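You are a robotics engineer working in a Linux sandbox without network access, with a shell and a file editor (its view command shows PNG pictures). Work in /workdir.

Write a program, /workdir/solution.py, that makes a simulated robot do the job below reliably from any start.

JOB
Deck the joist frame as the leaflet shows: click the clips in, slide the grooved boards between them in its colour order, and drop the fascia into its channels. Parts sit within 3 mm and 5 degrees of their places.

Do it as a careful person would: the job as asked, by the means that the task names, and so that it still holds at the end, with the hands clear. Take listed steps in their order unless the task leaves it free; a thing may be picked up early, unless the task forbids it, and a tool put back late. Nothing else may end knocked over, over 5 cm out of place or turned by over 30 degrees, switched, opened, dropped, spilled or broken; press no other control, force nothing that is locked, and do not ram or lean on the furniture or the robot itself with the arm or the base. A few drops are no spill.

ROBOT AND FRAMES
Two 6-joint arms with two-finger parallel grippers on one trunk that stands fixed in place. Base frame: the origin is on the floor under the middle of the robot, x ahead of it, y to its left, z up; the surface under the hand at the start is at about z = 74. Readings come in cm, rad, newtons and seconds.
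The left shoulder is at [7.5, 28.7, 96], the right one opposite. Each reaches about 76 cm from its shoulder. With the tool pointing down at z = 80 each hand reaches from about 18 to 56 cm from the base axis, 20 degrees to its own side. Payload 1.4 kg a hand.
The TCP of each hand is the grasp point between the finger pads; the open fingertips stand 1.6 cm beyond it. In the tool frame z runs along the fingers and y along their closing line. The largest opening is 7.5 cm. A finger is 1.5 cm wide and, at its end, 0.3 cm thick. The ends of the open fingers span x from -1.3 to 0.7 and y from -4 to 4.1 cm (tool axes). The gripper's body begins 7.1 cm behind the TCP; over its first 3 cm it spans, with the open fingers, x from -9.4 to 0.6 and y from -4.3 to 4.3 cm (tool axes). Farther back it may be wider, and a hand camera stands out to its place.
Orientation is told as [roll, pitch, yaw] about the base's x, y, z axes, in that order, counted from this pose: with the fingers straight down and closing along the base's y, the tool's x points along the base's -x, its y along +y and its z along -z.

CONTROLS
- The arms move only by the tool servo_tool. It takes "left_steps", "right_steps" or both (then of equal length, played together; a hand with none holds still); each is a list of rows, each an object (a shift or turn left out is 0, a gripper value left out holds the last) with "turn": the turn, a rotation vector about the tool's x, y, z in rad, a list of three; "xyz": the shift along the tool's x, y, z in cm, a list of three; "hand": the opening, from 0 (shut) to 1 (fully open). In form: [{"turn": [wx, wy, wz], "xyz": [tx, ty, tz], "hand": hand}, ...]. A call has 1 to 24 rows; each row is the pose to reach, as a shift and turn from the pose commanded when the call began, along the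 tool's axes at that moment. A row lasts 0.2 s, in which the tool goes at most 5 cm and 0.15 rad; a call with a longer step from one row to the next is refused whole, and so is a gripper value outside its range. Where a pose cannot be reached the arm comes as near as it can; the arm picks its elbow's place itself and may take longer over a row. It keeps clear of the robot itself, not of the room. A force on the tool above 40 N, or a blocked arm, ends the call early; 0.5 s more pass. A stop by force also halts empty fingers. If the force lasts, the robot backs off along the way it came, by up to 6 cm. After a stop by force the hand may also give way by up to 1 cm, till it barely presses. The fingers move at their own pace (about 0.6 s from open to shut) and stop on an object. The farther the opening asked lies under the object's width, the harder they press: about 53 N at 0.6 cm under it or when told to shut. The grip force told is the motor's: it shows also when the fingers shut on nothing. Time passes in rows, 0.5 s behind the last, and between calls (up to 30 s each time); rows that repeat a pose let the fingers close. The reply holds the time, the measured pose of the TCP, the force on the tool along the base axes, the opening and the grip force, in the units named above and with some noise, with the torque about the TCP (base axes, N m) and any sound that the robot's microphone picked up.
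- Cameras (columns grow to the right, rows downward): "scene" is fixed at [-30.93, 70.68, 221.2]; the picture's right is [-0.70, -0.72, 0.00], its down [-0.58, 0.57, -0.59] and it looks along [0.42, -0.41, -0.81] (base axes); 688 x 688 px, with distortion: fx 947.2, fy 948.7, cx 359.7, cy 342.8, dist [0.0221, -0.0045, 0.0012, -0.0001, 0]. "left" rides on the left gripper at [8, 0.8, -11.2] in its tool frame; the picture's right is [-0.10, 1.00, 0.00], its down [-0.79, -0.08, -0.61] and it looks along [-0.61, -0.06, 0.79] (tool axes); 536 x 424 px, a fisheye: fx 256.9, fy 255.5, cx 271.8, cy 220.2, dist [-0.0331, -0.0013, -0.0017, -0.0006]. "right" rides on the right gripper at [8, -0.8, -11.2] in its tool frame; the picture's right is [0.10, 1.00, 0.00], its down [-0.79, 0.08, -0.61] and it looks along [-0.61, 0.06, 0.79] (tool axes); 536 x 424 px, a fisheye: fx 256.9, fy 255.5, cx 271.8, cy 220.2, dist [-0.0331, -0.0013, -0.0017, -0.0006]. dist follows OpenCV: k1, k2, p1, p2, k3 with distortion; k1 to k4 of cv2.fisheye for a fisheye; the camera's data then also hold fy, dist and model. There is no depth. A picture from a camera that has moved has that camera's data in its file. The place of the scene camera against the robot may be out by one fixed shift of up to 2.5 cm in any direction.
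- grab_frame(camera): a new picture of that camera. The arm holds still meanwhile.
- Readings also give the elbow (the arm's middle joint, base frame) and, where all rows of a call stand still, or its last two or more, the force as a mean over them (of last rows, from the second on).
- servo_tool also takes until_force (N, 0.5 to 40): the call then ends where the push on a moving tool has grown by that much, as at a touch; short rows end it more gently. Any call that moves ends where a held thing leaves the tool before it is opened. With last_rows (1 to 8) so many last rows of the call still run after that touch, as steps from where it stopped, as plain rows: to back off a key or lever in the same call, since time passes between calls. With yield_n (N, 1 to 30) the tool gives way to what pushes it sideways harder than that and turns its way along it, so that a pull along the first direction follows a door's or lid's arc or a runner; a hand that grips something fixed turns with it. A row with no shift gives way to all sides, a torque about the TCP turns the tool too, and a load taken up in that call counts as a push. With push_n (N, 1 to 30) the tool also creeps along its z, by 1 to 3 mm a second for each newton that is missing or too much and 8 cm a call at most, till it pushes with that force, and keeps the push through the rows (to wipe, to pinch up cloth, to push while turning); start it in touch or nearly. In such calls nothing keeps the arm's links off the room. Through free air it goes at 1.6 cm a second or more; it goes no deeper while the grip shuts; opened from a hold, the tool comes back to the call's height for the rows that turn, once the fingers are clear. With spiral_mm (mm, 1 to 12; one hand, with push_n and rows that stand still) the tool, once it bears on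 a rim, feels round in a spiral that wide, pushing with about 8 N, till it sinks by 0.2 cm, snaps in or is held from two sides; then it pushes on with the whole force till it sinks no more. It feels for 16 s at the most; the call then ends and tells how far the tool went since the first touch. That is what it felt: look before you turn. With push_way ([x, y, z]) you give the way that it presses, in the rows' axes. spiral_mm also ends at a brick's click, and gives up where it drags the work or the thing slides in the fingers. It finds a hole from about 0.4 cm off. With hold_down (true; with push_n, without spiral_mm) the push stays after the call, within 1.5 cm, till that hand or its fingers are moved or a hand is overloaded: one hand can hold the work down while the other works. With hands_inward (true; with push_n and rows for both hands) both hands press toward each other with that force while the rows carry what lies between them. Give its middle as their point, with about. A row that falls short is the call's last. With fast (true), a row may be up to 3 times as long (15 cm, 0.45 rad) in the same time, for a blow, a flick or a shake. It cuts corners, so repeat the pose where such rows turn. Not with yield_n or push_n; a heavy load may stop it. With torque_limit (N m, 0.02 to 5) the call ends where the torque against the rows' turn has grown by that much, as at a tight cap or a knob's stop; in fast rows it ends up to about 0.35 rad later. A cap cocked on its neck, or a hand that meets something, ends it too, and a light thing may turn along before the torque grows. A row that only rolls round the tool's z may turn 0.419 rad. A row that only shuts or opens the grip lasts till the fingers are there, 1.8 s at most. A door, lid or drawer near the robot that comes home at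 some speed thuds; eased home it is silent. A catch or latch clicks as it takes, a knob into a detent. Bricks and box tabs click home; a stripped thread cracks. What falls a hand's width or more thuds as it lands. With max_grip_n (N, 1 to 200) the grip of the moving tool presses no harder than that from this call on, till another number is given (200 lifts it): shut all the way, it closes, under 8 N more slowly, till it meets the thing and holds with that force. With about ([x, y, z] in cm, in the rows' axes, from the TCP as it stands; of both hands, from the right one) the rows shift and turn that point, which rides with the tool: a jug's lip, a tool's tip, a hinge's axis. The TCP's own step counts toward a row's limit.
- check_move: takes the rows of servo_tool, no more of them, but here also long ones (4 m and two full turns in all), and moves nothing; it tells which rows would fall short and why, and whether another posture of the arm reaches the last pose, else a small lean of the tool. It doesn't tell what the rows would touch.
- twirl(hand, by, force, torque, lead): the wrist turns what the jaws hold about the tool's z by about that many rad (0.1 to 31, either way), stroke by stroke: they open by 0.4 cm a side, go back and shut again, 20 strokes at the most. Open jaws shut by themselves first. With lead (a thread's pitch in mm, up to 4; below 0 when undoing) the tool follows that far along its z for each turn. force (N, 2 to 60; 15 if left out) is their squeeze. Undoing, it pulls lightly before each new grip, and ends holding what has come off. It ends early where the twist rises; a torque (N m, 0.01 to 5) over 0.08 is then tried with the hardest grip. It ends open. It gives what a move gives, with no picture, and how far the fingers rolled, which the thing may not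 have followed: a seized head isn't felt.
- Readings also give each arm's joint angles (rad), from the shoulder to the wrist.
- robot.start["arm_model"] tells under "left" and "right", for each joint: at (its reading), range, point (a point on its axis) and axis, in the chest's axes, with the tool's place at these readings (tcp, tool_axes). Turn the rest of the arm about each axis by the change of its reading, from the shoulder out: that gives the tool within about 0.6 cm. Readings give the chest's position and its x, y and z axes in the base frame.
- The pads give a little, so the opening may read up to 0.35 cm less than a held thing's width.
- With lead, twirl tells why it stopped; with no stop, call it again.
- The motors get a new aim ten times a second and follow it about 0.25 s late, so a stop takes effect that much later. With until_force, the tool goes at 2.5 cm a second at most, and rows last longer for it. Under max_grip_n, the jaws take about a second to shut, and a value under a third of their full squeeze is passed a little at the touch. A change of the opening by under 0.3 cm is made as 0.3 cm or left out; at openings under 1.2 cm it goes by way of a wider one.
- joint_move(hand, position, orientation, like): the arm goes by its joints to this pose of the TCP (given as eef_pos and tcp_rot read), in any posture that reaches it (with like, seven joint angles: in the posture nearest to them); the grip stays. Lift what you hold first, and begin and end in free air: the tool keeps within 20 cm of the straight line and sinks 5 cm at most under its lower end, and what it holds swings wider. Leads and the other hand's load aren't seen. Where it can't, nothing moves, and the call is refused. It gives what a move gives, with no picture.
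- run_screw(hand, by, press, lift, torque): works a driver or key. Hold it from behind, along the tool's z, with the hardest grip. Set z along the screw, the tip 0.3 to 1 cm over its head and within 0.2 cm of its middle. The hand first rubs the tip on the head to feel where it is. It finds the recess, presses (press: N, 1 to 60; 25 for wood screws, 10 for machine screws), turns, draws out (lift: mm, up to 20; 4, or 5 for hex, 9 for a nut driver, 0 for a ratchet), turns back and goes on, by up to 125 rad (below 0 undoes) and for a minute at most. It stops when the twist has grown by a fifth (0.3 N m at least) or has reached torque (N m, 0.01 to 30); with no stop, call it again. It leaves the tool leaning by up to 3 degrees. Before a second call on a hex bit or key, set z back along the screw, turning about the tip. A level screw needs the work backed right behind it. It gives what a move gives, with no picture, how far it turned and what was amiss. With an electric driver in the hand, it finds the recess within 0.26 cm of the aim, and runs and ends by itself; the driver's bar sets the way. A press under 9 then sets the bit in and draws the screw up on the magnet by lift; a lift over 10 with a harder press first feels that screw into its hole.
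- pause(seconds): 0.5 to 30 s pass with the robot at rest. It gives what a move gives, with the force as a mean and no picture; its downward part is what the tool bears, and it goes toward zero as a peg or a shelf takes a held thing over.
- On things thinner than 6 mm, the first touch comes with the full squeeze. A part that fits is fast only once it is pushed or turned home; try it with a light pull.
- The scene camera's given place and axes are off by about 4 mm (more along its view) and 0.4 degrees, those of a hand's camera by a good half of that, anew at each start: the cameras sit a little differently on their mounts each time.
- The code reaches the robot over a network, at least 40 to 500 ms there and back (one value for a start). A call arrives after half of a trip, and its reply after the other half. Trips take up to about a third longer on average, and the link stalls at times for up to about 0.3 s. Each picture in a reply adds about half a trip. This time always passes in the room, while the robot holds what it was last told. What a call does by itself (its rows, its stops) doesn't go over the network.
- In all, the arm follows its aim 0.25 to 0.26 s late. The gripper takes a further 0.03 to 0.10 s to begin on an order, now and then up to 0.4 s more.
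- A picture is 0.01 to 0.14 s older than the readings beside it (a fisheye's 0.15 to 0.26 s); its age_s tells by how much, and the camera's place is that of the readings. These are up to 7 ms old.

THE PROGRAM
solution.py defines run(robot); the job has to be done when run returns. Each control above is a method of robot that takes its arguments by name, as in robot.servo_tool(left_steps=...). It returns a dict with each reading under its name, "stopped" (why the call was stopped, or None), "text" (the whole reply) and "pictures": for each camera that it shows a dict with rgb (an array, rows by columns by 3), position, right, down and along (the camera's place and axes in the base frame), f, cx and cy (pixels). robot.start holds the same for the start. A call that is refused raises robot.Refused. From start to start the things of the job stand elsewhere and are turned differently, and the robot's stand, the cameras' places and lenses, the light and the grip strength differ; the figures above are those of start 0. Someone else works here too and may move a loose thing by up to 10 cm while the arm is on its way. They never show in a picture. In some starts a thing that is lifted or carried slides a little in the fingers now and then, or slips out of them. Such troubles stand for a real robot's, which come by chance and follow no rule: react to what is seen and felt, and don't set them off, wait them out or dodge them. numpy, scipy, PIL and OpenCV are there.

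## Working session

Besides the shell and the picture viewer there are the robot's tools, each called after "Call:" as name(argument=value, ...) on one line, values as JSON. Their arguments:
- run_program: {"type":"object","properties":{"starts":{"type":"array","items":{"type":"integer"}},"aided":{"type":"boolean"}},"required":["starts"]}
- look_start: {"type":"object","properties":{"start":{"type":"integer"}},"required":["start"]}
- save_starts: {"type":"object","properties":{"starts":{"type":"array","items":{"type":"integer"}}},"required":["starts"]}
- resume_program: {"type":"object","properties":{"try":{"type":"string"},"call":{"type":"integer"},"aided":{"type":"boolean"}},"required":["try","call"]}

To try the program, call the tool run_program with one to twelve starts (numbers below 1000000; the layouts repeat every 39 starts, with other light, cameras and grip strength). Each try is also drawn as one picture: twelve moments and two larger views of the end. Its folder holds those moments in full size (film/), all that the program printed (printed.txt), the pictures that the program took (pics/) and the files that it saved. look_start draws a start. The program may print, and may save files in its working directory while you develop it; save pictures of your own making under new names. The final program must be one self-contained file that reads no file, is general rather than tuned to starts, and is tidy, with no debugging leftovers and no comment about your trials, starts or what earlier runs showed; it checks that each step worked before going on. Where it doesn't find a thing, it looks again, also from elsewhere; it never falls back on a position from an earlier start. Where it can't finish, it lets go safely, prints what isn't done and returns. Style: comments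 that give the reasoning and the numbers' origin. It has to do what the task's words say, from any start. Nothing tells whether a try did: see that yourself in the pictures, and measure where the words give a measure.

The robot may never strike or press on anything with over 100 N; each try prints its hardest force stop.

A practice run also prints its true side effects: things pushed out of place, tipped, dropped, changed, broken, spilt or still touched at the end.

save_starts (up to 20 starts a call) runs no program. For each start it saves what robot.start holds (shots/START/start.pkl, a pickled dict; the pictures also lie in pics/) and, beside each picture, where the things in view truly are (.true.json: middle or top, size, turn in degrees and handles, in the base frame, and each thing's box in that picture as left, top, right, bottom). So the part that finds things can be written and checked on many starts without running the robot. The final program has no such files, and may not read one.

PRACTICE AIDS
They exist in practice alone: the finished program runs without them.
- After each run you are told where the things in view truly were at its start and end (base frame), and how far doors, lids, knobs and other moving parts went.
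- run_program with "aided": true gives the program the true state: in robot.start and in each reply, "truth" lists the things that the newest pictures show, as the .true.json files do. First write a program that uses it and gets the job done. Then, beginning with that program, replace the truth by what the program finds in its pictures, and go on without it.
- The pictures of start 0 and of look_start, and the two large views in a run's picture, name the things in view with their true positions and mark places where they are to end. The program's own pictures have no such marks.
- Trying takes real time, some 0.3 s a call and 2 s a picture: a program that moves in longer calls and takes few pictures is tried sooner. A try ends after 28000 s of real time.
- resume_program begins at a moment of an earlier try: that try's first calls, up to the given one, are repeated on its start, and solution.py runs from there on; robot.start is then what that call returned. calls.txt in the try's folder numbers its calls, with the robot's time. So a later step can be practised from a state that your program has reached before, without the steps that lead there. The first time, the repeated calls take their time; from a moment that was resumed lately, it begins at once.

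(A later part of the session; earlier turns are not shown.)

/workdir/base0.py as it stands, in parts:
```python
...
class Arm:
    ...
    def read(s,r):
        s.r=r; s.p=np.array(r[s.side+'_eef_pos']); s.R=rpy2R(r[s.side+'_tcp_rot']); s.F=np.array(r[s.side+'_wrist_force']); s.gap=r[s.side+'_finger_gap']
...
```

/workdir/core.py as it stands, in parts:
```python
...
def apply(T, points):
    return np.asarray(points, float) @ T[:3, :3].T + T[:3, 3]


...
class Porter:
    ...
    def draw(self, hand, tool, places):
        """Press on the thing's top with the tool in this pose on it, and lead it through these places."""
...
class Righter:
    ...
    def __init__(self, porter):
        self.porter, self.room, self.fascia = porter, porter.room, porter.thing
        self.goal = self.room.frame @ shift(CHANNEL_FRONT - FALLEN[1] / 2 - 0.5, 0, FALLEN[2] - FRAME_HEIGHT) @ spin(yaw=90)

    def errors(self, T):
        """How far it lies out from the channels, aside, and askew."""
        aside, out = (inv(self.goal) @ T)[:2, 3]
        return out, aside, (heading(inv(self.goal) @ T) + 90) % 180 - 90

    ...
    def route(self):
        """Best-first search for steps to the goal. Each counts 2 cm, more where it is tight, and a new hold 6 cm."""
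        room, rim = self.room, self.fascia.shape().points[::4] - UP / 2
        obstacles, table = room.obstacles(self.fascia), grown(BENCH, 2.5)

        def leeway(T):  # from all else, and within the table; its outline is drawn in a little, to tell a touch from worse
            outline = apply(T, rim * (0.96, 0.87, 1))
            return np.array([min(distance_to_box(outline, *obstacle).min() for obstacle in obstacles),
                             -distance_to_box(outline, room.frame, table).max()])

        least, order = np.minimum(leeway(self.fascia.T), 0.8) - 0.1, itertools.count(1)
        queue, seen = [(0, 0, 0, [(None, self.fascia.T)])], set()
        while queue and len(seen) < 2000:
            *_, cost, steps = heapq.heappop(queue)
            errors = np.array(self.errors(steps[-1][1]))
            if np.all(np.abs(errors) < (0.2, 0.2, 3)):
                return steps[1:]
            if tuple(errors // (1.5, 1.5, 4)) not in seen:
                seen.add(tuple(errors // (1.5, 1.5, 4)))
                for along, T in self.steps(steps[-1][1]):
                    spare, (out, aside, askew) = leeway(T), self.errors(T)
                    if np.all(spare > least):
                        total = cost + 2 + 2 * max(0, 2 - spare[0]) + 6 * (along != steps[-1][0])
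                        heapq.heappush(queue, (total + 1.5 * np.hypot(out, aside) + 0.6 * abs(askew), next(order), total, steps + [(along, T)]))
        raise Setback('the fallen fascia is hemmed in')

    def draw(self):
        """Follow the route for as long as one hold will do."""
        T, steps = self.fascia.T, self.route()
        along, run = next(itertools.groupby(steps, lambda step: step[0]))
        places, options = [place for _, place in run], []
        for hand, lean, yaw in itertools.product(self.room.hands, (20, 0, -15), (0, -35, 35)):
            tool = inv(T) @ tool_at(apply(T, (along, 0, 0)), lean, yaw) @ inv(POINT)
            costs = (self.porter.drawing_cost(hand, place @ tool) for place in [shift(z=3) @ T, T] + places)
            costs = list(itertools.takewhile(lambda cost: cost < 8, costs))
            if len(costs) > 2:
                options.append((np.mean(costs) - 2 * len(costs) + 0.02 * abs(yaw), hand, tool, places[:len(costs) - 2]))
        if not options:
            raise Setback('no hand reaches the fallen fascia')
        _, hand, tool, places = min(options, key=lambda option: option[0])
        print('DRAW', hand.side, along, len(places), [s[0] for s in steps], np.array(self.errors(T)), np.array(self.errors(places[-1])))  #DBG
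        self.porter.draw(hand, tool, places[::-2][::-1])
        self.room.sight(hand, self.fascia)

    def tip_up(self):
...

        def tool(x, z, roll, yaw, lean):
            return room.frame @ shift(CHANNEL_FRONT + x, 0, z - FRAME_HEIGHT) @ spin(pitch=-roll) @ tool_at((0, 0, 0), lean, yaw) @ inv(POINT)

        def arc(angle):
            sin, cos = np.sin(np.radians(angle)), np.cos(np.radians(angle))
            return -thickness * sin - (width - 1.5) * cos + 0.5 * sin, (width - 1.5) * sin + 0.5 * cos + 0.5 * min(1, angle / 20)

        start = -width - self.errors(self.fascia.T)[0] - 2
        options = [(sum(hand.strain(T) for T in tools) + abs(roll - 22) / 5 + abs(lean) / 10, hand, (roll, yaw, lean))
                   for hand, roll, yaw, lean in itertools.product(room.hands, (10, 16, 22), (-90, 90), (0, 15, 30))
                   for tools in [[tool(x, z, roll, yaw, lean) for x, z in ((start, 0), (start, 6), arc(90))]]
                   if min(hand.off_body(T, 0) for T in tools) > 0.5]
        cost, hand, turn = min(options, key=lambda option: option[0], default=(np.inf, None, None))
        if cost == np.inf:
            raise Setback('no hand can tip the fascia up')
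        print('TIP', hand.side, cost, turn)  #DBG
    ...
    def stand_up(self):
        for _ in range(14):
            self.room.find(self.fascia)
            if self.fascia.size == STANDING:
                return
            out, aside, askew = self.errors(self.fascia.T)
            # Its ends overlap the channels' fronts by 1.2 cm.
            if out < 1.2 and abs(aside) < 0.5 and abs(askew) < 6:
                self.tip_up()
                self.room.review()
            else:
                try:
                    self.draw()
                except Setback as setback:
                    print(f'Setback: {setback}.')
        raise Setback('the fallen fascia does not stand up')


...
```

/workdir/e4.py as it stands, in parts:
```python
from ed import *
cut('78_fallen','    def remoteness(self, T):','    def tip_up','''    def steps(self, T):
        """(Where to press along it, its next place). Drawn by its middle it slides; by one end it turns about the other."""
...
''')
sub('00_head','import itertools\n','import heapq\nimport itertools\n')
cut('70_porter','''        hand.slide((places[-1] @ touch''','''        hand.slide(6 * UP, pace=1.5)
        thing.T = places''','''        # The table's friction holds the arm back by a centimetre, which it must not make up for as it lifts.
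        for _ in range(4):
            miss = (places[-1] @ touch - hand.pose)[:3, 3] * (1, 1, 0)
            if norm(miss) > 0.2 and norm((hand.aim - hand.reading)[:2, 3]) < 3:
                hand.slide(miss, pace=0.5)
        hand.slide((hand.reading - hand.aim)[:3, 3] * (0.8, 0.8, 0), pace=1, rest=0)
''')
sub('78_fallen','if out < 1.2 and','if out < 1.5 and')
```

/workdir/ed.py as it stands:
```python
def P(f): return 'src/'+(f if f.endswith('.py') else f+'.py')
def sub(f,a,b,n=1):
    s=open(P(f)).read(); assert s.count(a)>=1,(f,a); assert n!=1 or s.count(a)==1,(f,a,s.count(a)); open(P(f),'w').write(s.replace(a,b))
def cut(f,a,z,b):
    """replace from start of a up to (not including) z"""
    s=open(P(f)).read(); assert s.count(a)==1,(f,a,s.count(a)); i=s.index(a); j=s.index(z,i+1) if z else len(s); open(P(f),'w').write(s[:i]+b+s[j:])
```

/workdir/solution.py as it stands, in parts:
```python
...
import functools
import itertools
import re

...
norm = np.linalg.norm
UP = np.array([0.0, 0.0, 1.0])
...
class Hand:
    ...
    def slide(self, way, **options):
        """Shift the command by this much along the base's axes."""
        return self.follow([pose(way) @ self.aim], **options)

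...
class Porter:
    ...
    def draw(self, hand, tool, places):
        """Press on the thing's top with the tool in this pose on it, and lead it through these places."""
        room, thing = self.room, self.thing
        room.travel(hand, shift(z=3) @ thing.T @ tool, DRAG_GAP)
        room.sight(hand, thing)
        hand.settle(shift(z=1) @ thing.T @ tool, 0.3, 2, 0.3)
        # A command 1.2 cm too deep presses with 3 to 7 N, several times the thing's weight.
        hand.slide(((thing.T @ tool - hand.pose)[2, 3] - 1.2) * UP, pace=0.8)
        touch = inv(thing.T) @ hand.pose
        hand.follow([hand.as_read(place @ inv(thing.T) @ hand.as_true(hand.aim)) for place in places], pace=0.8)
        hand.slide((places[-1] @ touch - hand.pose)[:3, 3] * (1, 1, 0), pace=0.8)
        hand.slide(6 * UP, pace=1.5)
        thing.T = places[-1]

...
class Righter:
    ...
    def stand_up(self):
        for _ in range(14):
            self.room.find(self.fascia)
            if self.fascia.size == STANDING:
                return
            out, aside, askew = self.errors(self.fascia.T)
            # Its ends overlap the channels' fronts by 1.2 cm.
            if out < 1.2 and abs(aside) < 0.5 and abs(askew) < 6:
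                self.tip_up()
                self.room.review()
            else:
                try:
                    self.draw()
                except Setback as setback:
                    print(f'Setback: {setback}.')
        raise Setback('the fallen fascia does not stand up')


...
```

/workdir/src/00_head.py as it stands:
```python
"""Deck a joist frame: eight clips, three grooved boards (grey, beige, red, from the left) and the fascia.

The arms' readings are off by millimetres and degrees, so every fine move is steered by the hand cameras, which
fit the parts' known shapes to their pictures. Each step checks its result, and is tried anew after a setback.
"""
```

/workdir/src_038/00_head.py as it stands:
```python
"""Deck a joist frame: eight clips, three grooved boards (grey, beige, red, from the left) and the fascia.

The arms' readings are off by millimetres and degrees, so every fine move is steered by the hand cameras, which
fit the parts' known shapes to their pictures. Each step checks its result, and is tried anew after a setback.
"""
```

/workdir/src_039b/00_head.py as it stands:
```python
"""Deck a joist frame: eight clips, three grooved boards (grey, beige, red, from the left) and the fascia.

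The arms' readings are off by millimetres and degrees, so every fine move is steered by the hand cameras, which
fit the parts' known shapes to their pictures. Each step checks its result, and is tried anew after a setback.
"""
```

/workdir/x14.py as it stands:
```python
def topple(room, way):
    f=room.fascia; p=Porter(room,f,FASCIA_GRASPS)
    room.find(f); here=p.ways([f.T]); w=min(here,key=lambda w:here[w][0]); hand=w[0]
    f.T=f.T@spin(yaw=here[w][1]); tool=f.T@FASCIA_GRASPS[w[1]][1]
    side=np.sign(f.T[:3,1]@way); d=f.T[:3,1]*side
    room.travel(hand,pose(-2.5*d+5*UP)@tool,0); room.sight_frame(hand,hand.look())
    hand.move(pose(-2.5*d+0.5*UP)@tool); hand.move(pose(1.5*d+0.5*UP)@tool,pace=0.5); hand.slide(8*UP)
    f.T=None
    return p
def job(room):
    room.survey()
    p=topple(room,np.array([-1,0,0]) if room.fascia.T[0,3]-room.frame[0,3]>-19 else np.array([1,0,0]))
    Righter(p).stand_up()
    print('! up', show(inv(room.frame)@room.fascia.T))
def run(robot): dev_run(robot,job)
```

```bash
cd /workdir && cat src/60_clips.py src/30_parts.py
```

```text
# ---------------------------------------------------------------------------
# Clips
# ---------------------------------------------------------------------------

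# The fingertips pinch the fin just above the wings, which end 1.34 cm up, and a little before its middle.
CLIP_GRIP, CLIP_GAP = (-0.35, 0, 1.5), 1.7
CLIP_LEANS = range(10, 55, 5)
SLOTS = [(x, y) for x in (JOIST_X, -JOIST_X) for y in SLOT_YS]  # the leaflet's order: far joist first
# The tenon has about a millimetre of play, as much as the arm's aim strays. After a miss, aim off by that.
AIMS_OFF = np.array([(0, 0), (0.12, 0), (0.18, 0), (0.1, 0.1), (0.1, -0.1), (-0.05, 0)])


def clip_grasp(place, lean, above=0.0):
    return place @ shift(z=above) @ tool_at(CLIP_GRIP, lean) @ inv(FINGERTIP)


def between_pads(T):
    """A held thing's pose in tool axes as the pads leave it: centred, and turned about the closing line only."""
    return shift(T[0, 3], 0, T[2, 3]) @ spin(pitch=np.degrees(np.arctan2(T[0, 2], T[2, 2])))


def facing_away(T):
    """Of a symmetric thing's two headings, the one that points away from the robot."""
    return T @ spin(yaw=180) if T[0, 0] < 0 else T


class Clipper:
    """Takes clips from the holder by their fins and clicks them into the joists."""

    def __init__(self, room):
        self.room = room
        self.hand = self.held = self.origin = self.target = None
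        self.failures = []  # (hand, slot) for each clip that did not click

    def slot_pose(self, slot):
        return self.room.frame @ shift(*slot)

    def seat_pose(self, seat):
        return facing_away(self.room.holder.T @ shift(*seat))

    def grips(self, place, on):
        """The (hand, lean) pairs that can stand over this place `on` holder or frame and at it, with what each costs."""
        room, costs = self.room, {}
        for hand, lean in itertools.product(room.hands, CLIP_LEANS):
            low = clip_grasp(place, lean)
            if room.clearance(hand, low, CLIP_GAP, [on]) > 1.2 and hand.reaches(low) and hand.reaches(shift(z=3.5) @ low) and \
                    (on == 'frame' or room.in_sight(hand, shift(z=1.5) @ low, on, on.T) > 0.75):
                # Much lean flattens the camera's view, a stretched arm is soft, and far across it crowds the other.
                costs[hand, lean] = abs(lean - 28) / 10 + hand.strain(low) + 0.1 * max(0, hand.mirror * place[1, 3] - 5)
                if on == 'frame':  # the robot judges the command, which a press takes far back towards its body
                    pressed = hand.as_true(hand.bent(hand.as_read(low), (inv(low) @ place)[:3, 3], [24])[0])
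                    costs[hand, lean] += max(0, 1.5 - hand.off_body(pressed, 0))
        return costs

    def route(self, slot):
        """The next hop (source, hand, lean, target) of a clip on its way to this slot.

        Where no hand reaches both ends, the clip is first stood loose in a free slot, there to be taken anew.
        """
        room = self.room
        free = {s: self.grips(self.slot_pose(s), 'frame') for s in SLOTS if s not in room.clicked}
        for hand, spot in self.failures:
            free[spot] = {grip: cost + 4 * (grip[0] is hand) for grip, cost in free[spot].items()}
        if room.parked:
            sources = {('slot', s): free[s] for s in room.parked}
        else:
            room.find(room.holder)
            sources = {('seat', s): self.grips(self.seat_pose(s), room.holder) for s in room.holder.seats}

        def hops(first, second):
            return [(first[grip] + second[grip], grip) for grip in first if grip in second]

        options = []
        for source, grips in sources.items():
            options += [(cost, source, *grip, slot) for cost, grip in hops(grips, free[slot])]
            for relay in free:
                onward = [cost for cost, _ in hops(free[relay], free[slot])]
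                if relay != slot and relay not in room.parked and onward:
                    extra = min(onward) + (5 if relay[0] == slot[0] else 9)
                    options += [(cost + extra, source, *grip, relay) for cost, grip in hops(grips, free[relay])]
        if not options:
            raise Setback('no hand can bring a clip to its slot')
        return min(options, key=lambda option: option[0])[1:]

    def take(self, source, hand, lean):
        """Pull a clip out of the holder or a slot, and note its pose in tool axes."""
        room, (kind, spot) = self.room, source

        def place():
            return self.seat_pose(spot) if kind == 'seat' else self.slot_pose(spot) @ shift(z=0.1)

        def sight():
            if kind == 'seat':
                room.sight(hand, room.holder)
            elif not room.sight_frame(hand, hand.look()):
                raise Setback('the frame does not show')

        room.travel(hand, hand.drawn_in(clip_grasp(place(), lean, 5 if kind == 'seat' else 4)), CLIP_GAP)
        sight()
        # Line up 0.8 cm over the fin's top, then come down astride it.
        for _ in range(2):
            hand.settle(clip_grasp(place(), lean, 1.8), 0.15, above=0.3)
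            sight()
            if norm((clip_grasp(place(), lean) - hand.pose)[:2, 3]) < 0.25:
                break
        hand.settle(clip_grasp(place(), lean), 0.25, 3, 0.2)
        print('  grasp off', show(inv(place()) @ hand.pose @ FINGERTIP))  #DBG
        hand.grip(0)
        if not 0.35 < hand.gap < 0.9:
            self.let_go(hand)
            raise Setback('the fingers missed the fin')
        self.hand, self.held, self.origin = hand, between_pads(inv(hand.pose) @ place()), hand.pose
        print('  held', show(self.held), 'tip', show(inv(self.held) @ FINGERTIP))  #DBG
        hand.load, hand.cargo = hand.gap, np.zeros((0, 3))
        (room.holder.seats if kind == 'seat' else room.parked).remove(spot)
        hand.slide(3 * UP, pace=0.9, rest=0)

    def let_go(self, hand):
        hand.grip(CLIP_GAP)
        hand.slide(3 * UP - hand.pose[:3, 2], pace=1.5)

    def sight_held(self, place):
        """Picture of frame and held clip: corrects the hand and the clip's pose in it, and gives that from this place."""
        hand = self.hand
        view, guess = hand.look(), inv(hand.mount) @ self.held
        fit = refine(view, silhouette(view, guess, CLIP_PARTS), guess, (0.12, 0.03, 0.12, 0.5, 2, 0.5), (5, 3, 2, 2))
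        print(f'   clip {fit.share:.2f}/{fit.count} moved {show(inv(guess) @ fit.T)}')  #DBG
        if fit.share > 0.6:
            self.held = hand.mount @ fit.T
        view.cover(apply(inv(hand.mount) @ self.held, corners(CLIP_BOX)), 2)
        if not self.room.sight_frame(hand, view):
            raise Setback('the frame does not show')
        return self.offset(place)

    def offset(self, place):
        print('  clip at', show(inv(place) @ self.hand.pose @ self.held))  #DBG
        return (inv(place) @ self.hand.pose @ self.held)[:3, 3]

    def strain(self, slot):
        """What it costs the arm to hold its clip over this slot."""
        return self.hand.strain(self.slot_pose(slot) @ shift(z=3) @ inv(self.held), 0.5)

    def set(self, slot, click):
        """Stand the held clip in a slot, and push it home if it is to stay there."""
        room, hand = self.room, self.hand
        room.travel(hand, hand.drawn_in(self.slot_pose(slot) @ shift(z=4.5) @ inv(self.held)), height=CLEAR + 4)
        self.sight_held(self.slot_pose(slot))
        if self.strain(slot) == np.inf:  # only this picture tells how the wrist stands over there
            return
        hover = shift(z=CLIP_TENON + 0.45) @ inv(self.held)
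        aim, swerve = hand.aimed_off(self.slot_pose(slot) @ hover, self.held, 0), 0
        for aim_off in AIMS_OFF:
            place = self.slot_pose(slot) @ shift(*(aim_off - 0.7 * swerve))
            for _ in range(4):
                hand.come_down(aim)
                off = self.sight_held(place)
                aim = hand.aimed_off(place @ shift(z=CLIP_TENON + 0.45) @ inv(self.held), self.held, 0.02)
                if norm(off[:2] / (0.12, 0.09)) < 1 and off[2] < CLIP_TENON + 0.9:
                    break
            # Unclicked, the clip stands 0.2 cm high. On the rim, this command makes a push of about 5 N.
            hand.slide(-(off[2] + 0.1) * UP, pace=0.5)
            landed = self.offset(place)
            if landed[2] < 0.7:
                break
            swerve = (landed - off)[:2]  # it will do much the same next time
            print('! rim')  #DBG
            hand.slide(2.5 * UP, pace=1, rest=0)
        else:
            raise Setback('the clip does not find its slot')
        hand.sounds.clear()
        for force in (22, 30):  # it takes 15 to 18 N
            if click and 'snap' not in hand.sounds:
                hand.press(self.held[:3, 3], force)
        self.let_go(hand)
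        (room.clicked if 'snap' in hand.sounds else room.parked).append(slot)

    def fit(self, slot):
        for _ in range(5):
            if not (self.hand and self.hand.load):
                source, hand, lean, self.target = self.route(slot)
                print('HOP', source, hand.side, lean, self.target)  #DBG
                self.take(source, hand, lean)
            if self.strain(self.target) == np.inf:
                self.target = min((s for s in SLOTS if s not in self.room.clicked + self.room.parked), key=self.strain)
            self.set(self.target, self.target == slot)
            if slot in self.room.clicked:
                self.failures = []
                return
            if self.target == slot:
                self.failures.append((self.hand, slot))
        raise Setback('the clip does not click')

    def put_back(self):
        if self.hand and self.hand.load:
            self.room.travel(self.hand, shift(z=4) @ self.origin, height=CLEAR + 4)
            self.hand.settle(shift(z=1) @ self.origin)
            self.let_go(self.hand)


# ---------------------------------------------------------------------------
# The kit's measures, taken from pictures of it from several sides
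# ---------------------------------------------------------------------------

TABLE = 74.0
# Frame axes: origin on the joists' top amid the eight slots, x towards the back stop, y to the left.
FRAME_HEIGHT = 5.0
JOIST_X, JOIST_HALF = 5.0, 1.91
SLOT_YS = (9.6, 3.2, -3.2, -9.6)
SLOT_HALF = (0.8, 0.3)
RAIL_IN, RAIL_OUT, RAIL_FRONT, RAIL_BACK = 11.52, 13.67, -8.55, 10.45
STOP_X, STOP_TOP = 8.55, 2.9
CHANNEL_FRONT, CHANNEL_TOP = -10.65, -1.0
FRAME_BOXES = [((CHANNEL_FRONT, RAIL_BACK), (-RAIL_OUT, RAIL_OUT), (-FRAME_HEIGHT, 0)),
               ((-8.5, RAIL_BACK), (-RAIL_IN, RAIL_IN), (0, STOP_TOP))]
FRAME_SOLIDS = [((x - JOIST_HALF, x + JOIST_HALF), (-RAIL_IN, RAIL_IN), (-FRAME_HEIGHT, 0)) for x in (-JOIST_X, JOIST_X)] + \
               [((RAIL_FRONT, RAIL_BACK), y, (-FRAME_HEIGHT, 0)) for y in ((-RAIL_OUT, -RAIL_IN), (RAIL_IN, RAIL_OUT))] + \
               [((STOP_X, RAIL_BACK), (-RAIL_IN, RAIL_IN), (-FRAME_HEIGHT, STOP_TOP))]
LEAFLET_BOX = ((17, 35), (-34, 16), (-FRAME_HEIGHT, 22))  # it stands behind the frame and leans away
# The robot's own platform and shoulders, in base axes, with the margin that it keeps from them.
ROBOT_BOXES = [((-15, 16), (-45.5, 45.5), (TABLE, 90))] + [((0, 10.5), (y - 4.5, y + 4.5), (90, 104)) for y in (-30, 30)]
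BOARD, GROOVE = (17.0, 5.6, 2.5), (-1.57, -0.82)  # the grooves' heights count from the board's top
STANDING, FALLEN = (25.6, 1.6, 7.5), (25.6, 7.5, 1.6)  # the fascia's size either way
HOME = 0.15  # a board counts as home this near the back stop: half of what the job allows
# Holder axes: origin amid its top, x along the clips' fins.
HOLDER_SEATS = [(x, y) for x in (-2.5, 2.5) for y in (5.7, 1.9, -1.9, -5.7)]
# Clip axes: origin where the fin stands on the wood, x along the fin.
CLIP_TOP, CLIP_TENON = 2.45, 1.2
CLIP_BOX = ((-1.3, 1.3), (-0.95, 0.95), (-CLIP_TENON, CLIP_TOP))


def prism(plan, heights):
    """Corners of an upright prism whose plan is mirrored about x and y."""
    return np.array([(a * x, b * y, z) for x, y in plan for a in (1, -1) for b in (1, -1) for z in heights])


CLIP_PARTS = [prism([(0.77, 0.29)], (-CLIP_TENON, 0)),          # tenon
              prism([(0.81, 0.34), (1.3, 0.1)], (0, CLIP_TOP)),  # fin
              prism([(0.55, 0.94), (1.3, 0.6)], (1.14, 1.34))]   # wings


def clip_solids(x, y, z=0.0):
    """Boxes round a standing clip's fin and wings, with 1.5 mm to spare."""
    return [((x - 1.45, x + 1.45), (y - 0.45, y + 0.45), (z - 0.2, z + CLIP_TOP + 0.15)),
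            ((x - 1.45, x + 1.45), (y - 1.1, y + 1.1), (z + 0.95, z + 1.55))]


def laid_box(lane, short, spare=0.0):
    """The box round a board that lies in a lane, this far short of the back stop."""
    return grown(((STOP_X - short - BOARD[0], STOP_X - short), (lane - BOARD[1] / 2, lane + BOARD[1] / 2), (0, BOARD[2])), spare)


def frame_shape(extra_solids=(), extra_edges=()):
    edges = list(extra_edges)
    for x in (-JOIST_X, JOIST_X):
        for s in (-1, 1):
            edges.append(((x + s * JOIST_HALF, -RAIL_IN, 0), (x + s * JOIST_HALF, RAIL_IN, 0), (-s, 0, 0), 30))
            for y in SLOT_YS:
                dx, dy = s * SLOT_HALF[0], s * SLOT_HALF[1]
                edges.append(((x - 0.6, y + dy, 0), (x + 0.6, y + dy, 0), (0, s, 0), 4))
                edges.append(((x + dx, y - 0.1, 0), (x + dx, y + 0.1, 0), (s, 0, 0), 1))
    for s in (-1, 1):
        inner, outer = s * RAIL_IN, s * RAIL_OUT
        edges += [((RAIL_FRONT, outer, 0), (RAIL_BACK, outer, 0), (0, -s, 0), 30),
                  ((-3, inner, 0), (3, inner, 0), (0, s, 0), 10),
                  ((RAIL_FRONT, inner, 0), (-7, inner, 0), (0, s, 0), 3),
                  ((RAIL_FRONT, inner, 0), (RAIL_FRONT, outer, 0), (1, 0, 0), 5),
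                  ((STOP_X, inner, STOP_TOP), (RAIL_BACK, inner, STOP_TOP), (0, -s, 0), 3)]
    edges.append(((STOP_X, -RAIL_IN, STOP_TOP), (STOP_X, RAIL_IN, STOP_TOP), (1, 0, 0), 24))
    return Shape(edges, WOOD, FRAME_SOLIDS + list(extra_solids))


def blackness(colours):
    """1 for the clips' colour, which has under half of the table's brightness and none of the wood's hue."""
    green, red, _ = np.moveaxis(shade(colours), -1, 0)
    return np.clip((-0.45 - green) / 0.3, 0, 1) * (red < 0.35)


class Thing:
    """A loose box on the table. Its axes start amid its top; `T` is where it was last seen.

    `colour` is the shade of its top, and `spread` how far its hue may stray from that. Its edges show `inset`
    inside their places: they are slightly rounded, and blur eats into a dark thing.
    """

    def __init__(self, name, size, tint, colour, spread=0.12, inset=0.03):
        self.name, self.size, self.tint, self.colour = name, size, tint, np.array(colour)
        self.spread, self.inset = spread, inset
        self.groove = GROOVE if size == BOARD else ()
        self.seats = []  # where clips stand on it
        self.T = None

    @property
    def box(self):
        length, width, height = self.size
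        return (-length / 2, length / 2), (-width / 2, width / 2), (-height, 0)

    @property
    def height(self):
        return TABLE + self.size[2]

    @property
    def solids(self):
        return [box for seat in self.seats for box in clip_solids(*seat)]

    def rest_at(self, T):
        self.T = shift(*T[:2, 3], self.height) @ spin(yaw=heading(T))

    def shape(self, seen=None):
        """The top's edges. Given its pose before the camera, those over a side in sight go by brightness."""
        edges, half = [], np.array([self.size[0] / 2, self.size[1] / 2, 0])
        for axis in (0, 1):
            run = half * np.eye(3)[1 - axis]
            for out in (np.eye(3)[axis], -np.eye(3)[axis]):
                edges.append((half * out - run, half * out + run, -out, max(6, int(3 * self.size[1 - axis]))))
        shape = Shape(edges, self.tint, self.solids)
        if seen is not None:
            ways = inv(seen)[:3, 3] - shape.points
            # The side's height as an angle; 0.008 rad are two pixels.
            shape.tints[self.size[2] * (ways * -shape.bright).sum(1) / (ways ** 2).sum(1) > 0.008] = LIGHT
        return shape

    def likeness(self, colours):
        # The arms' shadows can halve the brightness, but leave the hue alone.
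        own = np.exp(-0.5 * norm((shade(colours) - self.colour) / (0.6, self.spread, self.spread), axis=-1) ** 2)
        return np.maximum(own, blackness(colours)) if self.seats else own

    def cues(self):
        """Colours to expect: its own on its top, and black amid each clip."""
        points = self.shape().points
        cues = [(self.likeness, np.vstack([0.4 * points, 0.8 * points]))]
        return cues + [(blackness, np.array([(x, y, CLIP_TOP / 2) for x, y in self.seats]))] * bool(self.seats)

    def shows(self, view, fit):
        """Whether a fit has most of the outline in sight, on edges and round the right colours."""
        ratings = []
        for rate, spots in self.cues():
            spots = apply(fit.T, spots)
            pixels = view.project(spots[view.shows(spots)])
            ratings.append(np.quantile(rate(sample(view.colour, pixels)), 0.7) if len(pixels) else 0)
        print(f'   {self.name} {fit.share:.2f}/{fit.count} like', np.array(ratings))  #DBG
        return fit.count > 0.55 * len(self.shape().points) and fit.share > 0.75 and min(ratings) > 0.3


# Outline of the open right gripper as its camera sees it (tool axes; the left one is its mirror
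# image): per finger the pad's far edge and the outer edge, each from the tip back.
FINGER_OUTLINES = {
    -1: ([(0.26, -3.78, 1.79), (-1.15, -3.75, 1.04), (-4.47, -3.92, -2.98)],
         [(0.58, -4.02, 1.59), (0.60, -4.50, -1.19), (0.52, -6.12, -4.90), (0.35, -6.27, -6.10)]),
    1: ([(0.33, 3.82, 1.73), (-0.75, 3.74, 1.39), (-5.04, 3.97, -3.61)],
        [(0.64, 4.01, 1.44), (0.64, 4.48, -1.20), (0.65, 6.28, -5.55)])}
FULL_GAP = 7.5
FINGERTIP = shift(0.6, 0, 1.6)  # its corner on the camera's side, the lowest point of a leaning finger
POINT = shift(0.26, 0, 1.79)    # that of an upright one


def finger_lines(mirror, gap):
    """Per finger: its side (+-1 along the tool's y) and both outlines at this opening."""
    for side, lines in FINGER_OUTLINES.items():
        closing = (0, side * (gap - FULL_GAP) / 2, 0)
        yield side * mirror, [(np.array(line) + closing) * (1, mirror, 1) for line in lines]


def hand_hull(mirror, gap):
    """Balls (centre in tool axes, radius) round the camera, its bracket, the wrist, the fingers and the body."""
    balls = [(8.8, -0.7 * mirror, -12.3, 2.0), (4, 0, -13, 1.0), (0, 0, -21, 4.5)]
    for s in (-1, 1):
        balls += [(x, s * (gap / 2 + r), z, r) for x, z, r in ((0, 1.3, 0.15), (0.2, -1.2, 0.4), (-2.6, -1.2, 0.4),
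                                                               (0, -3.5, 0.8), (-0.6, -5.5, 1.2), (-6, -5.5, 1.2))]
        balls.append((-8.4, s * 3.3, -8, 1.2))
    return np.array(balls)


def hand_boxes(gap):
    """Boxes (tool axes) round the fingers' ends, their roots, the body, the wrist and the camera."""
    tips, roots = gap / 2 + 0.9, gap / 2 + 2.6
    return [((-3.4, 0.9), (-tips, tips), (-1.3, 1.9)), ((-6.5, 0.9), (-roots, roots), (-7, -1.3)),
            ((-9.6, 2), (-5, 5), (-10.5, -6.5)), ((-6, 6), (-6, 6), (-28, -10.5)), ((0, 10.3), (-2.3, 2.3), (-14, -10.6))]


def finger_shape(mirror, gap):
    edges = []
    for side, lines in finger_lines(mirror, gap):
        for line, bright in zip(lines, (-side, side)):
            for a, b in zip(line, line[1:]):
                edges.append((a + 0.1 * (b - a), b - 0.1 * (b - a), (0, bright, 0), 8))
    return Shape(edges, LIGHT)
```

```bash
cd /workdir && cat > e5.py <<'EOF'
from ed import *
sub('00_head','import itertools\n','import heapq\nimport itertools\n') if 'import itertools' in open('src/00_head.py').read() else sub('10_geom','import itertools\n','import heapq\nimport itertools\n')
cut('70_porter','''        hand.slide((places[-1] @ touch''','''        hand.slide(6 * UP, pace=1.5)
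        thing.T = places''','''        # The table's friction holds the arm back by a centimetre, which it must not make up for as it lifts.
        for _ in range(4):
            miss = (places[-1] @ touch - hand.pose)[:3, 3] * (1, 1, 0)
            if norm(miss) > 0.2 and norm((hand.aim - hand.reading)[:2, 3]) < 3:
                hand.slide(miss, pace=0.5)
        hand.slide((hand.reading - hand.aim)[:3, 3] * (0.8, 0.8, 0), pace=1, rest=0)
''')
sub('78_fallen','if out < 1.2 and','if out < 1.5 and')
EOF
python3 e5.py && ./build.sh x14.py && grep -n "heapq" solution.py | head -3 && python3 -c "import ast;ast.parse(open('solution.py').read())" && cat ctx.sh build.sh final.sh q9.py && ls runs | tail -5
```

```text
7:import heapq
2067:            *_, cost, steps = heapq.heappop(queue)
2077:                        heapq.heappush(queue, (total + 1.5 * np.hypot(out, aside) + 0.6 * abs(askew), next(order), total, steps + [(along, T)]))
#!/bin/bash
# usage: ctx.sh run pattern nth before after [keepmoves]
f=/workdir/runs/$1/trace.txt; [ -f $f ] || f=$(ls -d /workdir/runs/${1}* | tail -1)/trace.txt
n=$(grep -n -- "$2" $f | sed -n ${3:-1}p | cut -d: -f1)
sed -n "$((n-${4:-12})),$((n+${5:-0}))p" $f | sed -e 's/ \+/ /g' -e 's/\[ /[/g' -e 's/ \]/]/g' | awk '/^ ?pic /{p=$2; next} {if(p!=""){printf "#%s",p; p=""} print}' | cut -c1-${W:-200}
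#!/bin/bash
# usage: build.sh [experiment.py]   (debug build)
cd /workdir; cat src/[0-9]*.py > core.py; cp core.py solution.py
if [ -n "$1" ]; then cat $1 >> solution.py; fi
python -c "import ast;ast.parse(open('solution.py').read())"
#!/bin/bash
# the deliverable: no debug lines
cd /workdir; python - <<'P'
import glob,re,ast
s=''.join(open(f).read() for f in sorted(glob.glob('src/[0-9]*.py')))
s=''.join(l for l in s.splitlines(True) if not l.rstrip().endswith('#DBG'))
s=re.sub(r'\n{4,}','\n\n\n',s).rstrip()+'\n'
ast.parse(s); open('solution.py','w').write(s); print(s.count('\n'),'lines')
P
from dv import *
import sys
L=getlog(sys.argv[1]); ims=[]
for i in map(int,sys.argv[2:]):
    l=L[i]; v=mkview(l); ims.append(overlay(v,[],(20,0,516,424),1.5,mask=False,label=i))
sheet(ims,min(3,len(ims)) if len(ims)!=4 else 2,'v/a.png')
041_start80
042_start57
042_start70
043_start57
043_start70
```

Call:
run_program(starts=[57,70], aided=true)

```text
start 57: the program ran to its end; ended at 103 s after 44 calls; force stops 0; side effects: none; picture: runs/044_start57/film.png
truly, at the start (base frame, cm): grey grooved board middle [55.5, 20.1, 75.2], turned -81.0 degrees; beige grooved board middle [64.0, 32.7, 75.2], turned 82.0 degrees; red grooved board middle [34.6, 24.2, 75.2], turned -25.0 degrees; white fascia board middle [29.5, -27.8, 77.7], turned -91.0 degrees; black deck clip middle [47.8, -20.2, 76.6], turned -81.0 degrees; black deck clip middle [48.4, -23.9, 76.6], turned -81.0 degrees; black deck clip middle [49.1, -27.7, 76.6], turned -81.0 degrees; black deck clip middle [49.7, -31.4, 76.6], turned -81.0 degrees; black deck clip middle [52.8, -19.3, 76.6], turned -81.0 degrees; black deck clip middle [53.4, -23.1, 76.6], turned -81.0 degrees;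 black deck clip middle [54.0, -26.8, 76.6], turned -81.0 degrees; black deck clip middle [54.6, -30.6, 76.6], turned -81.0 degrees; folded blue t-shirt middle [44.7, -65.2, 77.1], turned -89.0 degrees; folded blue t-shirt middle [45.0, -64.8, 75.0], turned -91.0 degrees; clip holder middle [51.2, -25.4, 75.0], turned -81.0 degrees
truly, at the end (base frame, cm): grey grooved board middle [55.5, 20.1, 75.2], turned -81.0 degrees; beige grooved board middle [64.0, 32.7, 75.2], turned 82.0 degrees; red grooved board middle [34.6, 24.2, 75.2], turned -25.0 degrees; white fascia board middle [39.8, -1.1, 74.8], turned -96.0 degrees; black deck clip middle [47.8, -20.2, 76.6], turned -81.0 degrees; black deck clip middle [48.4, -23.9, 76.6], turned -81.0 degrees; black deck clip middle [49.1, -27.7, 76.6], turned -81.0 degrees; black deck clip middle [49.7, -31.4, 76.6], turned -81.0 degrees; black deck clip middle [52.8, -19.3, 76.6], turned -81.0 degrees; black deck clip middle [53.4, -23.1, 76.6], turned -81.0 degrees; black deck clip middle [54.0, -26.8, 76.6], turned -81.0 degrees; black deck clip middle [54.6, -30.6, 76.6], turned -81.0 degrees; clip holder middle [51.2, -25.4, 75.0], turned -81.0 degrees; orange border piece middle [47.2, 48.9, 75.1], turned -1.0 degrees; brown border piece middle [47.2, 55.5, 75.1], turned 1.0 degrees; brown border piece middle [47.2, 62.1, 75.1], turned 1.0 degrees
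Traceback (most recent call last):
  File "solution.py", line 2348, in dev_run
    try: job(dev_room(robot))  #DBG
         ~~~^^^^^^^^^^^^^^^^^
  File "solution.py", line 2365, in job
    Righter(p).stand_up()
    ~~~~~~~~~~~~~~~~~~~^^
  File "solution.py", line 2145, in stand_up
    raise Setback('the fallen fascia does not stand up')
<run_path>.Setback: the fallen fascia does not stand up

 15 pics 70s

start 70: the program ran to its end; ended at 79 s after 41 calls; force stops 0; side effects: none; picture: runs/044_start70/film.png
truly, at the start (base frame, cm): grey grooved board middle [48.4, 31.8, 75.2], turned -101.0 degrees; beige grooved board middle [49.3, 42.2, 75.2], turned -96.0 degrees; red grooved board middle [28.5, 37.9, 75.2], turned 17.0 degrees; white fascia board middle [26.3, -8.3, 77.7], turned -60.0 degrees; black deck clip middle [48.1, -12.5, 76.6], turned -105.0 degrees; black deck clip middle [47.1, -16.2, 76.6], turned -105.0 degrees; black deck clip middle [46.2, -19.9, 76.6], turned -105.0 degrees; black deck clip middle [45.2, -23.6, 76.6], turned -105.0 degrees; black deck clip middle [52.9, -13.8, 76.6], turned -105.0 degrees; black deck clip middle [52.0, -17.5, 76.6], turned -105.0 degrees; black deck clip middle [51.0, -21.1, 76.6], turned -105.0 degrees; black deck clip middle [50.0, -24.8, 76.6], turned -105.0 degrees; folded blue t-shirt middle [34.8, -55.2, 77.1], turned -89.0 degrees; folded blue t-shirt middle [35.1, -54.8, 75.0], turned -91.0 degrees; deck leaflet middle [68.6, 13.8, 87.3], turned -91.0 degrees; clip holder middle [49.1, -18.7, 75.0], turned -105.0 degrees
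truly, at the end (base frame, cm): grey grooved board middle [48.4, 31.8, 75.2], turned -101.0 degrees; beige grooved board middle [49.3, 42.2, 75.2], turned -96.0 degrees; red grooved board middle [28.5, 37.9, 75.2], turned 17.0 degrees; white fascia board middle [20.7, -8.3, 74.8], turned -74.0 degrees; black deck clip middle [48.1, -12.5, 76.6], turned -105.0 degrees; black deck clip middle [47.1, -16.2, 76.6], turned -105.0 degrees; black deck clip middle [46.2, -19.9, 76.6], turned -105.0 degrees; black deck clip middle [45.2, -23.6, 76.6], turned -105.0 degrees; black deck clip middle [52.9, -13.8, 76.6], turned -105.0 degrees; black deck clip middle [52.0, -17.5, 76.6], turned -105.0 degrees; black deck clip middle [51.0, -21.1, 76.6], turned -105.0 degrees; black deck clip middle [50.0, -24.8, 76.6], turned -105.0 degrees; clip holder middle [49.1, -18.7, 75.0], turned -105.0 degrees; orange border piece middle [37.2, 58.9, 75.1], turned -1.0 degrees; brown border piece middle [37.2, 65.5, 75.1], turned 1.0 degrees; folded blue t-shirt middle [35.1, -54.8, 75.0], turned -91.0 degrees
Traceback (most recent call last):
  File "solution.py", line 2348, in dev_run
    try: job(dev_room(robot))  #DBG
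         ~~~^^^^^^^^^^^^^^^^^
  File "solution.py", line 2365, in job
    Righter(p).stand_up()
    ~~~~~~~~~~~~~~~~~~~^^
  File "solution.py", line 2145, in stand_up
    raise Setback('the fallen fascia does not stand up')
<run_path>.Setback: the fallen fascia does not stand up

 16 pics 69s
```

```bash
cd /workdir && for s in 57 70; do echo == $s; grep -n -E "DRAW|Setback|spotted|TIP| at \[" runs/044_start$s/trace.txt | grep -v " t=" | sed -e 's/ \+/ /g' | cut -c1-220 | head -30; done
```

```text
== 57
19:spotted fascia [ 29.76 -27.79 81.5 ] [ 0. 0. -90.51]
25:spotted clip holder [ 51.29 -25.39 76. ] [0. 0. 9.36]
31:spotted red board [34.79 24.03 76.5 ] [ 0. 0. 65.44]
37:spotted beige board [64. 32.4 76.5] [ 0. 0. -8.09]
52:spotted grey board [55.56 19.88 76.5 ] [0. 0. 9.22]
118:spotted fascia [ 33.42 -27.83 75.6 ] [ 0. 0. -90.77]
119:DRAW right 0 15 [0, 0, 0, 0, 0, 0, 0, 0, 0, 0, 0, 0, 0, 0, 0] [ 4.88 -27.72 -0.67] [-0. 0. -0.67]
125: at [ 32.63 -27.92 75.6 ] [ 0. 0. -91.6] twist [ 0.73 1.44 -0.78]
140: at [39.64 -1.3 75.6 ] [ 0. 0. -96.29] twist [-0.79 1.77 -0.25]
141:Setback: no hand reaches the fallen fascia.
142:Setback: no hand reaches the fallen fascia.
143:Setback: no hand reaches the fallen fascia.
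144:Setback: no hand reaches the fallen fascia.
145:Setback: no hand reaches the fallen fascia.
146:Setback: no hand reaches the fallen fascia.
147:Setback: no hand reaches the fallen fascia.
148:Setback: no hand reaches the fallen fascia.
149:Setback: no hand reaches the fallen fascia.
150:Setback: no hand reaches the fallen fascia.
151:Setback: no hand reaches the fallen fascia.
152:Setback: no hand reaches the fallen fascia.
153:Setback: no hand reaches the fallen fascia.
162: raise Setback('the fallen fascia does not stand up')
163:<run_path>.Setback: the fallen fascia does not stand up
== 70
19:spotted fascia [26.56 -8.32 81.5 ] [ 0. 0. -59.67]
25:spotted clip holder [ 49.21 -18.77 76. ] [ 0. 0. -14.45]
31:spotted red board [28.63 37.67 76.5 ] [ 0. 0. -72.88]
37:spotted beige board [49.34 41.83 76.5 ] [ 0. 0. -6.4]
43:spotted grey board [48.55 31.49 76.5 ] [ 0. 0. -10.5]
137:spotted fascia [25.19 -9.67 75.6 ] [ 0. 0. -64.98]
138:DRAW right 10 3 [10, 10, 10, 10, 0, 0, 0, 0, 0, 0, 0, 0, 0, 0, 0, 0, 10] [ 3.25 -19.41 24.97] [ 7.76 -20.57 3.97]
144: at [25.2 -9.86 75.6 ] [ 0. 0. -65.01] twist [ 0.96 -0.59 1.14]
153: at [21.02 -8.88 75.6 ] [ 0. 0. -72.56] twist [1.7 0.18 2.06]
154:Setback: no hand reaches the fallen fascia.
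155:Setback: no hand reaches the fallen fascia.
156:Setback: no hand reaches the fallen fascia.
157:Setback: no hand reaches the fallen fascia.
158:Setback: no hand reaches the fallen fascia.
159:Setback: no hand reaches the fallen fascia.
160:Setback: no hand reaches the fallen fascia.
161:Setback: no hand reaches the fallen fascia.
162:Setback: no hand reaches the fallen fascia.
163:Setback: no hand reaches the fallen fascia.
164:Setback: no hand reaches the fallen fascia.
165:Setback: no hand reaches the fallen fascia.
166:Setback: no hand reaches the fallen fascia.
175: raise Setback('the fallen fascia does not stand up')
176:<run_path>.Setback: the fallen fascia does not stand up
```

```bash
cd /workdir && cat > e5.py <<'EOF'
from ed import *
sub('78_fallen','FALLEN[1] / 2 - 0.5, 0,','FALLEN[1] / 2 - 1.8, 0,')
sub('78_fallen','(0, -35, 35)):','(0, -35, 35, -75, 75)):')
sub('78_fallen','if np.all(spare > least):','if np.all(spare > least) and apply(T, (along, 0, 0))[0] > 21:  # nearer, a hand would meet the robot')
sub('78_fallen','if out < 1.5 and abs(aside) < 0.5 and abs(askew) < 6:','if abs(out) < 1.8 and abs(aside) < 0.5 and abs(askew) < 7:')
sub('78_fallen','start = -width - self.errors(self.fascia.T)[0] - 2','start = -width - self.errors(self.fascia.T)[0] - 3.8')
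sub('78_fallen','''                try:
                    self.draw()
                except Setback as setback:
                    print(f'Setback: {setback}.')
''','''                self.draw()
''')
EOF
python3 e5.py && sed -i 's/    Righter(p).stand_up()/    persist(room, Righter(p).stand_up, tries=3)/' x14.py && ./build.sh x14.py
```

```text
(no output)
```

Call:
run_program(starts=[57,70], aided=true)

```text
start 57: the program ran to its end; ended at 3429 s after 1786 calls; force stops 0; side effects: none; picture: runs/045_start57/film.png
truly, at the start (base frame, cm): grey grooved board middle [55.5, 20.1, 75.2], turned -81.0 degrees; beige grooved board middle [64.0, 32.7, 75.2], turned 82.0 degrees; red grooved board middle [34.6, 24.2, 75.2], turned -25.0 degrees; white fascia board middle [29.5, -27.8, 77.7], turned -91.0 degrees; black deck clip middle [47.8, -20.2, 76.6], turned -81.0 degrees; black deck clip middle [48.4, -23.9, 76.6], turned -81.0 degrees; black deck clip middle [49.1, -27.7, 76.6], turned -81.0 degrees; black deck clip middle [49.7, -31.4, 76.6], turned -81.0 degrees; black deck clip middle [52.8, -19.3, 76.6], turned -81.0 degrees; black deck clip middle [53.4, -23.1, 76.6], turned -81.0 degrees; black deck clip middle [54.0, -26.8, 76.6], turned -81.0 degrees; black deck clip middle [54.6, -30.6, 76.6], turned -81.0 degrees; folded blue t-shirt middle [44.7, -65.2, 77.1], turned -89.0 degrees; folded blue t-shirt middle [45.0, -64.8, 75.0], turned -91.0 degrees; clip holder middle [51.2, -25.4, 75.0], turned -81.0 degrees
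truly, at the end (base frame, cm): grey grooved board middle [55.5, 20.1, 75.2], turned -81.0 degrees; beige grooved board middle [64.0, 32.7, 75.2], turned 82.0 degrees; red grooved board middle [34.6, 24.2, 75.2], turned -25.0 degrees; white fascia board middle [38.7, 0.1, 74.8], turned -90.0 degrees; black deck clip middle [47.8, -20.2, 76.6], turned -81.0 degrees; black deck clip middle [48.4, -23.9, 76.6], turned -81.0 degrees; black deck clip middle [49.1, -27.7, 76.6], turned -81.0 degrees; black deck clip middle [49.7, -31.4, 76.6], turned -81.0 degrees; black deck clip middle [52.8, -19.3, 76.6], turned -81.0 degrees; black deck clip middle [53.4, -23.1, 76.6], turned -81.0 degrees; black deck clip middle [54.0, -26.8, 76.6], turned -81.0 degrees; black deck clip middle [54.6, -30.6, 76.6], turned -81.0 degrees; clip holder middle [51.2, -25.4, 75.0], turned -81.0 degrees; orange border piece middle [47.2, 48.9, 75.1], turned -1.0 degrees; brown border piece middle [47.2, 55.5, 75.1], turned 1.0 degrees
  0.07  5.65] [ 0.4  0.8 -0.8] [([38.7, 0.0, 74.8], 90)]
! 75 [-3.1   0.    6.54] [-3.9  3.3  0.2] [([38.7, 0.0, 74.8], 90)]
! 90 [-1.57  0.06  6.76] [-2.2  2.4  0.2] [([38.7, 0.0, 74.8], 90)]
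! 105 [0.04 0.07 6.41] [-1.6  1.3  0.2] [([38.7, 0.0, 74.8], 90)]
! 0 [-7.48  0.04  0.32] [-2.6  0.6  0.7] [([38.7, 0.0, 74.8], 90)]
! 15 [-7.3  0.2  1.8] [-1.4 -0.1 -0.7] [([38.7, 0.1, 74.8], 90)]
! 30 [-6.69  0.07  3.4 ] [ 0.  -0.4 -0.7] [([38.7, 0.1, 74.8], 90)]
! 45 [-5.77  0.08  4.71] [-1.9  1.6 -0.3] [([38.7, 0.1, 74.8], 90)]
! 60 [-4.66  0.16  5.65] [-1.   1.1 -0.2] [([38.7, 0.1, 74.8], 90)]
! 75 [-3.11  0.11  6.61] [-0.7  1.1  0.3] [([38.7, 0.1, 74.8], 90)]
! 90 [-1.56  0.08  6.75] [-0.6 -1.  -0.4] [([38.7, 0.1, 74.8], 90)]
! 105 [-0.02  0.08  6.38] [-3.8  3.3  0.2] [([38.7, 0.1, 74.8], 90)]
! 0 [-7.52  0.12  0.3 ] [-1.7  0.8  0.9] [([38.7, 0.1, 74.8], 90)]
! 15 [-7.23  0.29  1.69] [ 0.2  1.  -0.8] [([38.7, 0.1, 74.8], 90)]
! 30 [-6.55  0.04  3.36] [ 0.3  0.  -1.3] [([38.7, 0.1, 74.8], 90)]
! 45 [-5.79  0.18  4.61] [ 0.3 -0.2 -0.1] [([38.7, 0.1, 74.8], 90)]
! 60 [-4.63 -0.02  5.75] [-0.4  1.3  0.3] [([38.7, 0.1, 74.8], 90)]
! 75 [-3.11  0.02  6.67] [-0.7  0.8 -1.2] [([38.7, 0.1, 74.8], 90)]
! 90 [-1.57  0.01  6.74] [-1.6  0.9 -1.1] [([38.7, 0.1, 74.8], 90)]
! 105 [-0.03  0.07  6.45] [-0.6  1.5 -0.4] [([38.7, 0.1, 74.8], 90)]
! 0 [-7.51  0.09  0.29] [-2.  -0.5  0.4] [([38.7, 0.1, 74.8], 90)]
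! 15 [-7.12  0.14  1.79] [-0.6  0.  -1.2] [([38.7, 0.1, 74.8], 90)]
! 30 [-6.54  0.09  3.38] [-0.1  0.  -0.3] [([38.7, 0.1, 74.8], 90)]
! 45 [-5.82  0.07  4.58] [ 0.1 -0.6 -1.4] [([38.7, 0.1, 74.8], 90)]
! 60 [-4.69  0.08  5.63] [-0.5  0.6 -0.4] [([38.7, 0.1, 74.8], 90)]
! 75 [-3.1  -0.01  6.71] [-0.2  1.6  0.1] [([38.7, 0.1, 74.8], 90)]
! 90 [-1.55  0.09  6.77] [-0.6  0.7  0.9] [([38.7, 0.1, 74.8], 90)]
! 105 [-0.04  0.06  6.34] [-2.2  2.7  0.7] [([38.7, 0.1, 74.8], 90)]
! 0 [-7.52 -0.03  0.39] [-3.2  1.   1. ] [([38.7, 0.1, 74.8], 90)]
! 15 [-7.18  0.06  1.78] [ 0.1 -1.1 -1. ] [([38.7, 0.1, 74.8], 90)]
! 30 [-6.69  0.07  3.35] [ 0.2  0.4 -1. ] [([38.7, 0.1, 74.8], 90)]
! 45 [-5.83  0.2   4.6 ] [ 0.  -0.2 -2.6] [([38.7, 0.1, 74.8], 90)]
! 60 [-4.63  0.05  5.74] [ 0.   1.2 -1.7] [([38.7, 0.1, 74.8], 90)]
! 75 [-3.12  0.02  6.64] [ 0.3 -1.9 -0.6] [([38.7, 0.1, 74.8], 90)]
! 90 [-1.63 -0.02  6.69] [-1.1  1.1  0.5] [([38.7, 0.1, 74.8], 90)]
! 105 [-0.02  0.04  6.39] [-0.4  0.4  0.3] [([38.7, 0.1, 74.8], 90)]
! 3425.3 3428.0 the fallen fascia does not stand up
 753 pics 1950s

start 70: the program ran to its end; ended at 94 s after 48 calls; force stops 0; side effects: none; picture: runs/045_start70/film.png
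truly, at the start (base frame, cm): grey grooved board middle [48.4, 31.8, 75.2], turned -101.0 degrees; beige grooved board middle [49.3, 42.2, 75.2], turned -96.0 degrees; red grooved board middle [28.5, 37.9, 75.2], turned 17.0 degrees; white fascia board middle [26.3, -8.3, 77.7], turned -60.0 degrees; black deck clip middle [48.1, -12.5, 76.6], turned -105.0 degrees; black deck clip middle [47.1, -16.2, 76.6], turned -105.0 degrees; black deck clip middle [46.2, -19.9, 76.6], turned -105.0 degrees; black deck clip middle [45.2, -23.6, 76.6], turned -105.0 degrees; black deck clip middle [52.9, -13.8, 76.6], turned -105.0 degrees; black deck clip middle [52.0, -17.5, 76.6], turned -105.0 degrees; black deck clip middle [51.0, -21.1, 76.6], turned -105.0 degrees; black deck clip middle [50.0, -24.8, 76.6], turned -105.0 degrees; folded blue t-shirt middle [34.8, -55.2, 77.1], turned -89.0 degrees; folded blue t-shirt middle [35.1, -54.8, 75.0], turned -91.0 degrees; deck leaflet middle [68.6, 13.8, 87.3], turned -91.0 degrees; clip holder middle [49.1, -18.7, 75.0], turned -105.0 degrees
truly, at the end (base frame, cm): grey grooved board middle [48.4, 31.8, 75.2], turned -101.0 degrees; beige grooved board middle [49.3, 42.2, 75.2], turned -96.0 degrees; red grooved board middle [28.5, 37.9, 75.2], turned 17.0 degrees; white fascia board middle [24.6, -9.7, 74.8], turned -64.0 degrees; black deck clip middle [48.1, -12.5, 76.6], turned -105.0 degrees; black deck clip middle [47.1, -16.2, 76.6], turned -105.0 degrees; black deck clip middle [46.2, -19.9, 76.6], turned -105.0 degrees; black deck clip middle [45.2, -23.6, 76.6], turned -105.0 degrees; black deck clip middle [52.9, -13.8, 76.6], turned -105.0 degrees; black deck clip middle [52.0, -17.5, 76.6], turned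 -105.0 degrees; black deck clip middle [51.0, -21.1, 76.6], turned -105.0 degrees; black deck clip middle [50.0, -24.8, 76.6], turned -105.0 degrees; folded blue t-shirt middle [34.8, -55.2, 77.1], turned -89.0 degrees; folded blue t-shirt middle [35.1, -54.8, 75.0], turned -91.0 degrees; clip holder middle [49.1, -18.7, 75.0], turned -105.0 degrees
! 63.6 69.1 the right arm was stopped on its way
! 63.6 83.1 the fascia has been moved
! 93.9 88.6 the left arm was stopped on its way
! up [-18.66 -19.56  -3.4 ] [  0.     0.   -64.38]
 16 pics 57s
```

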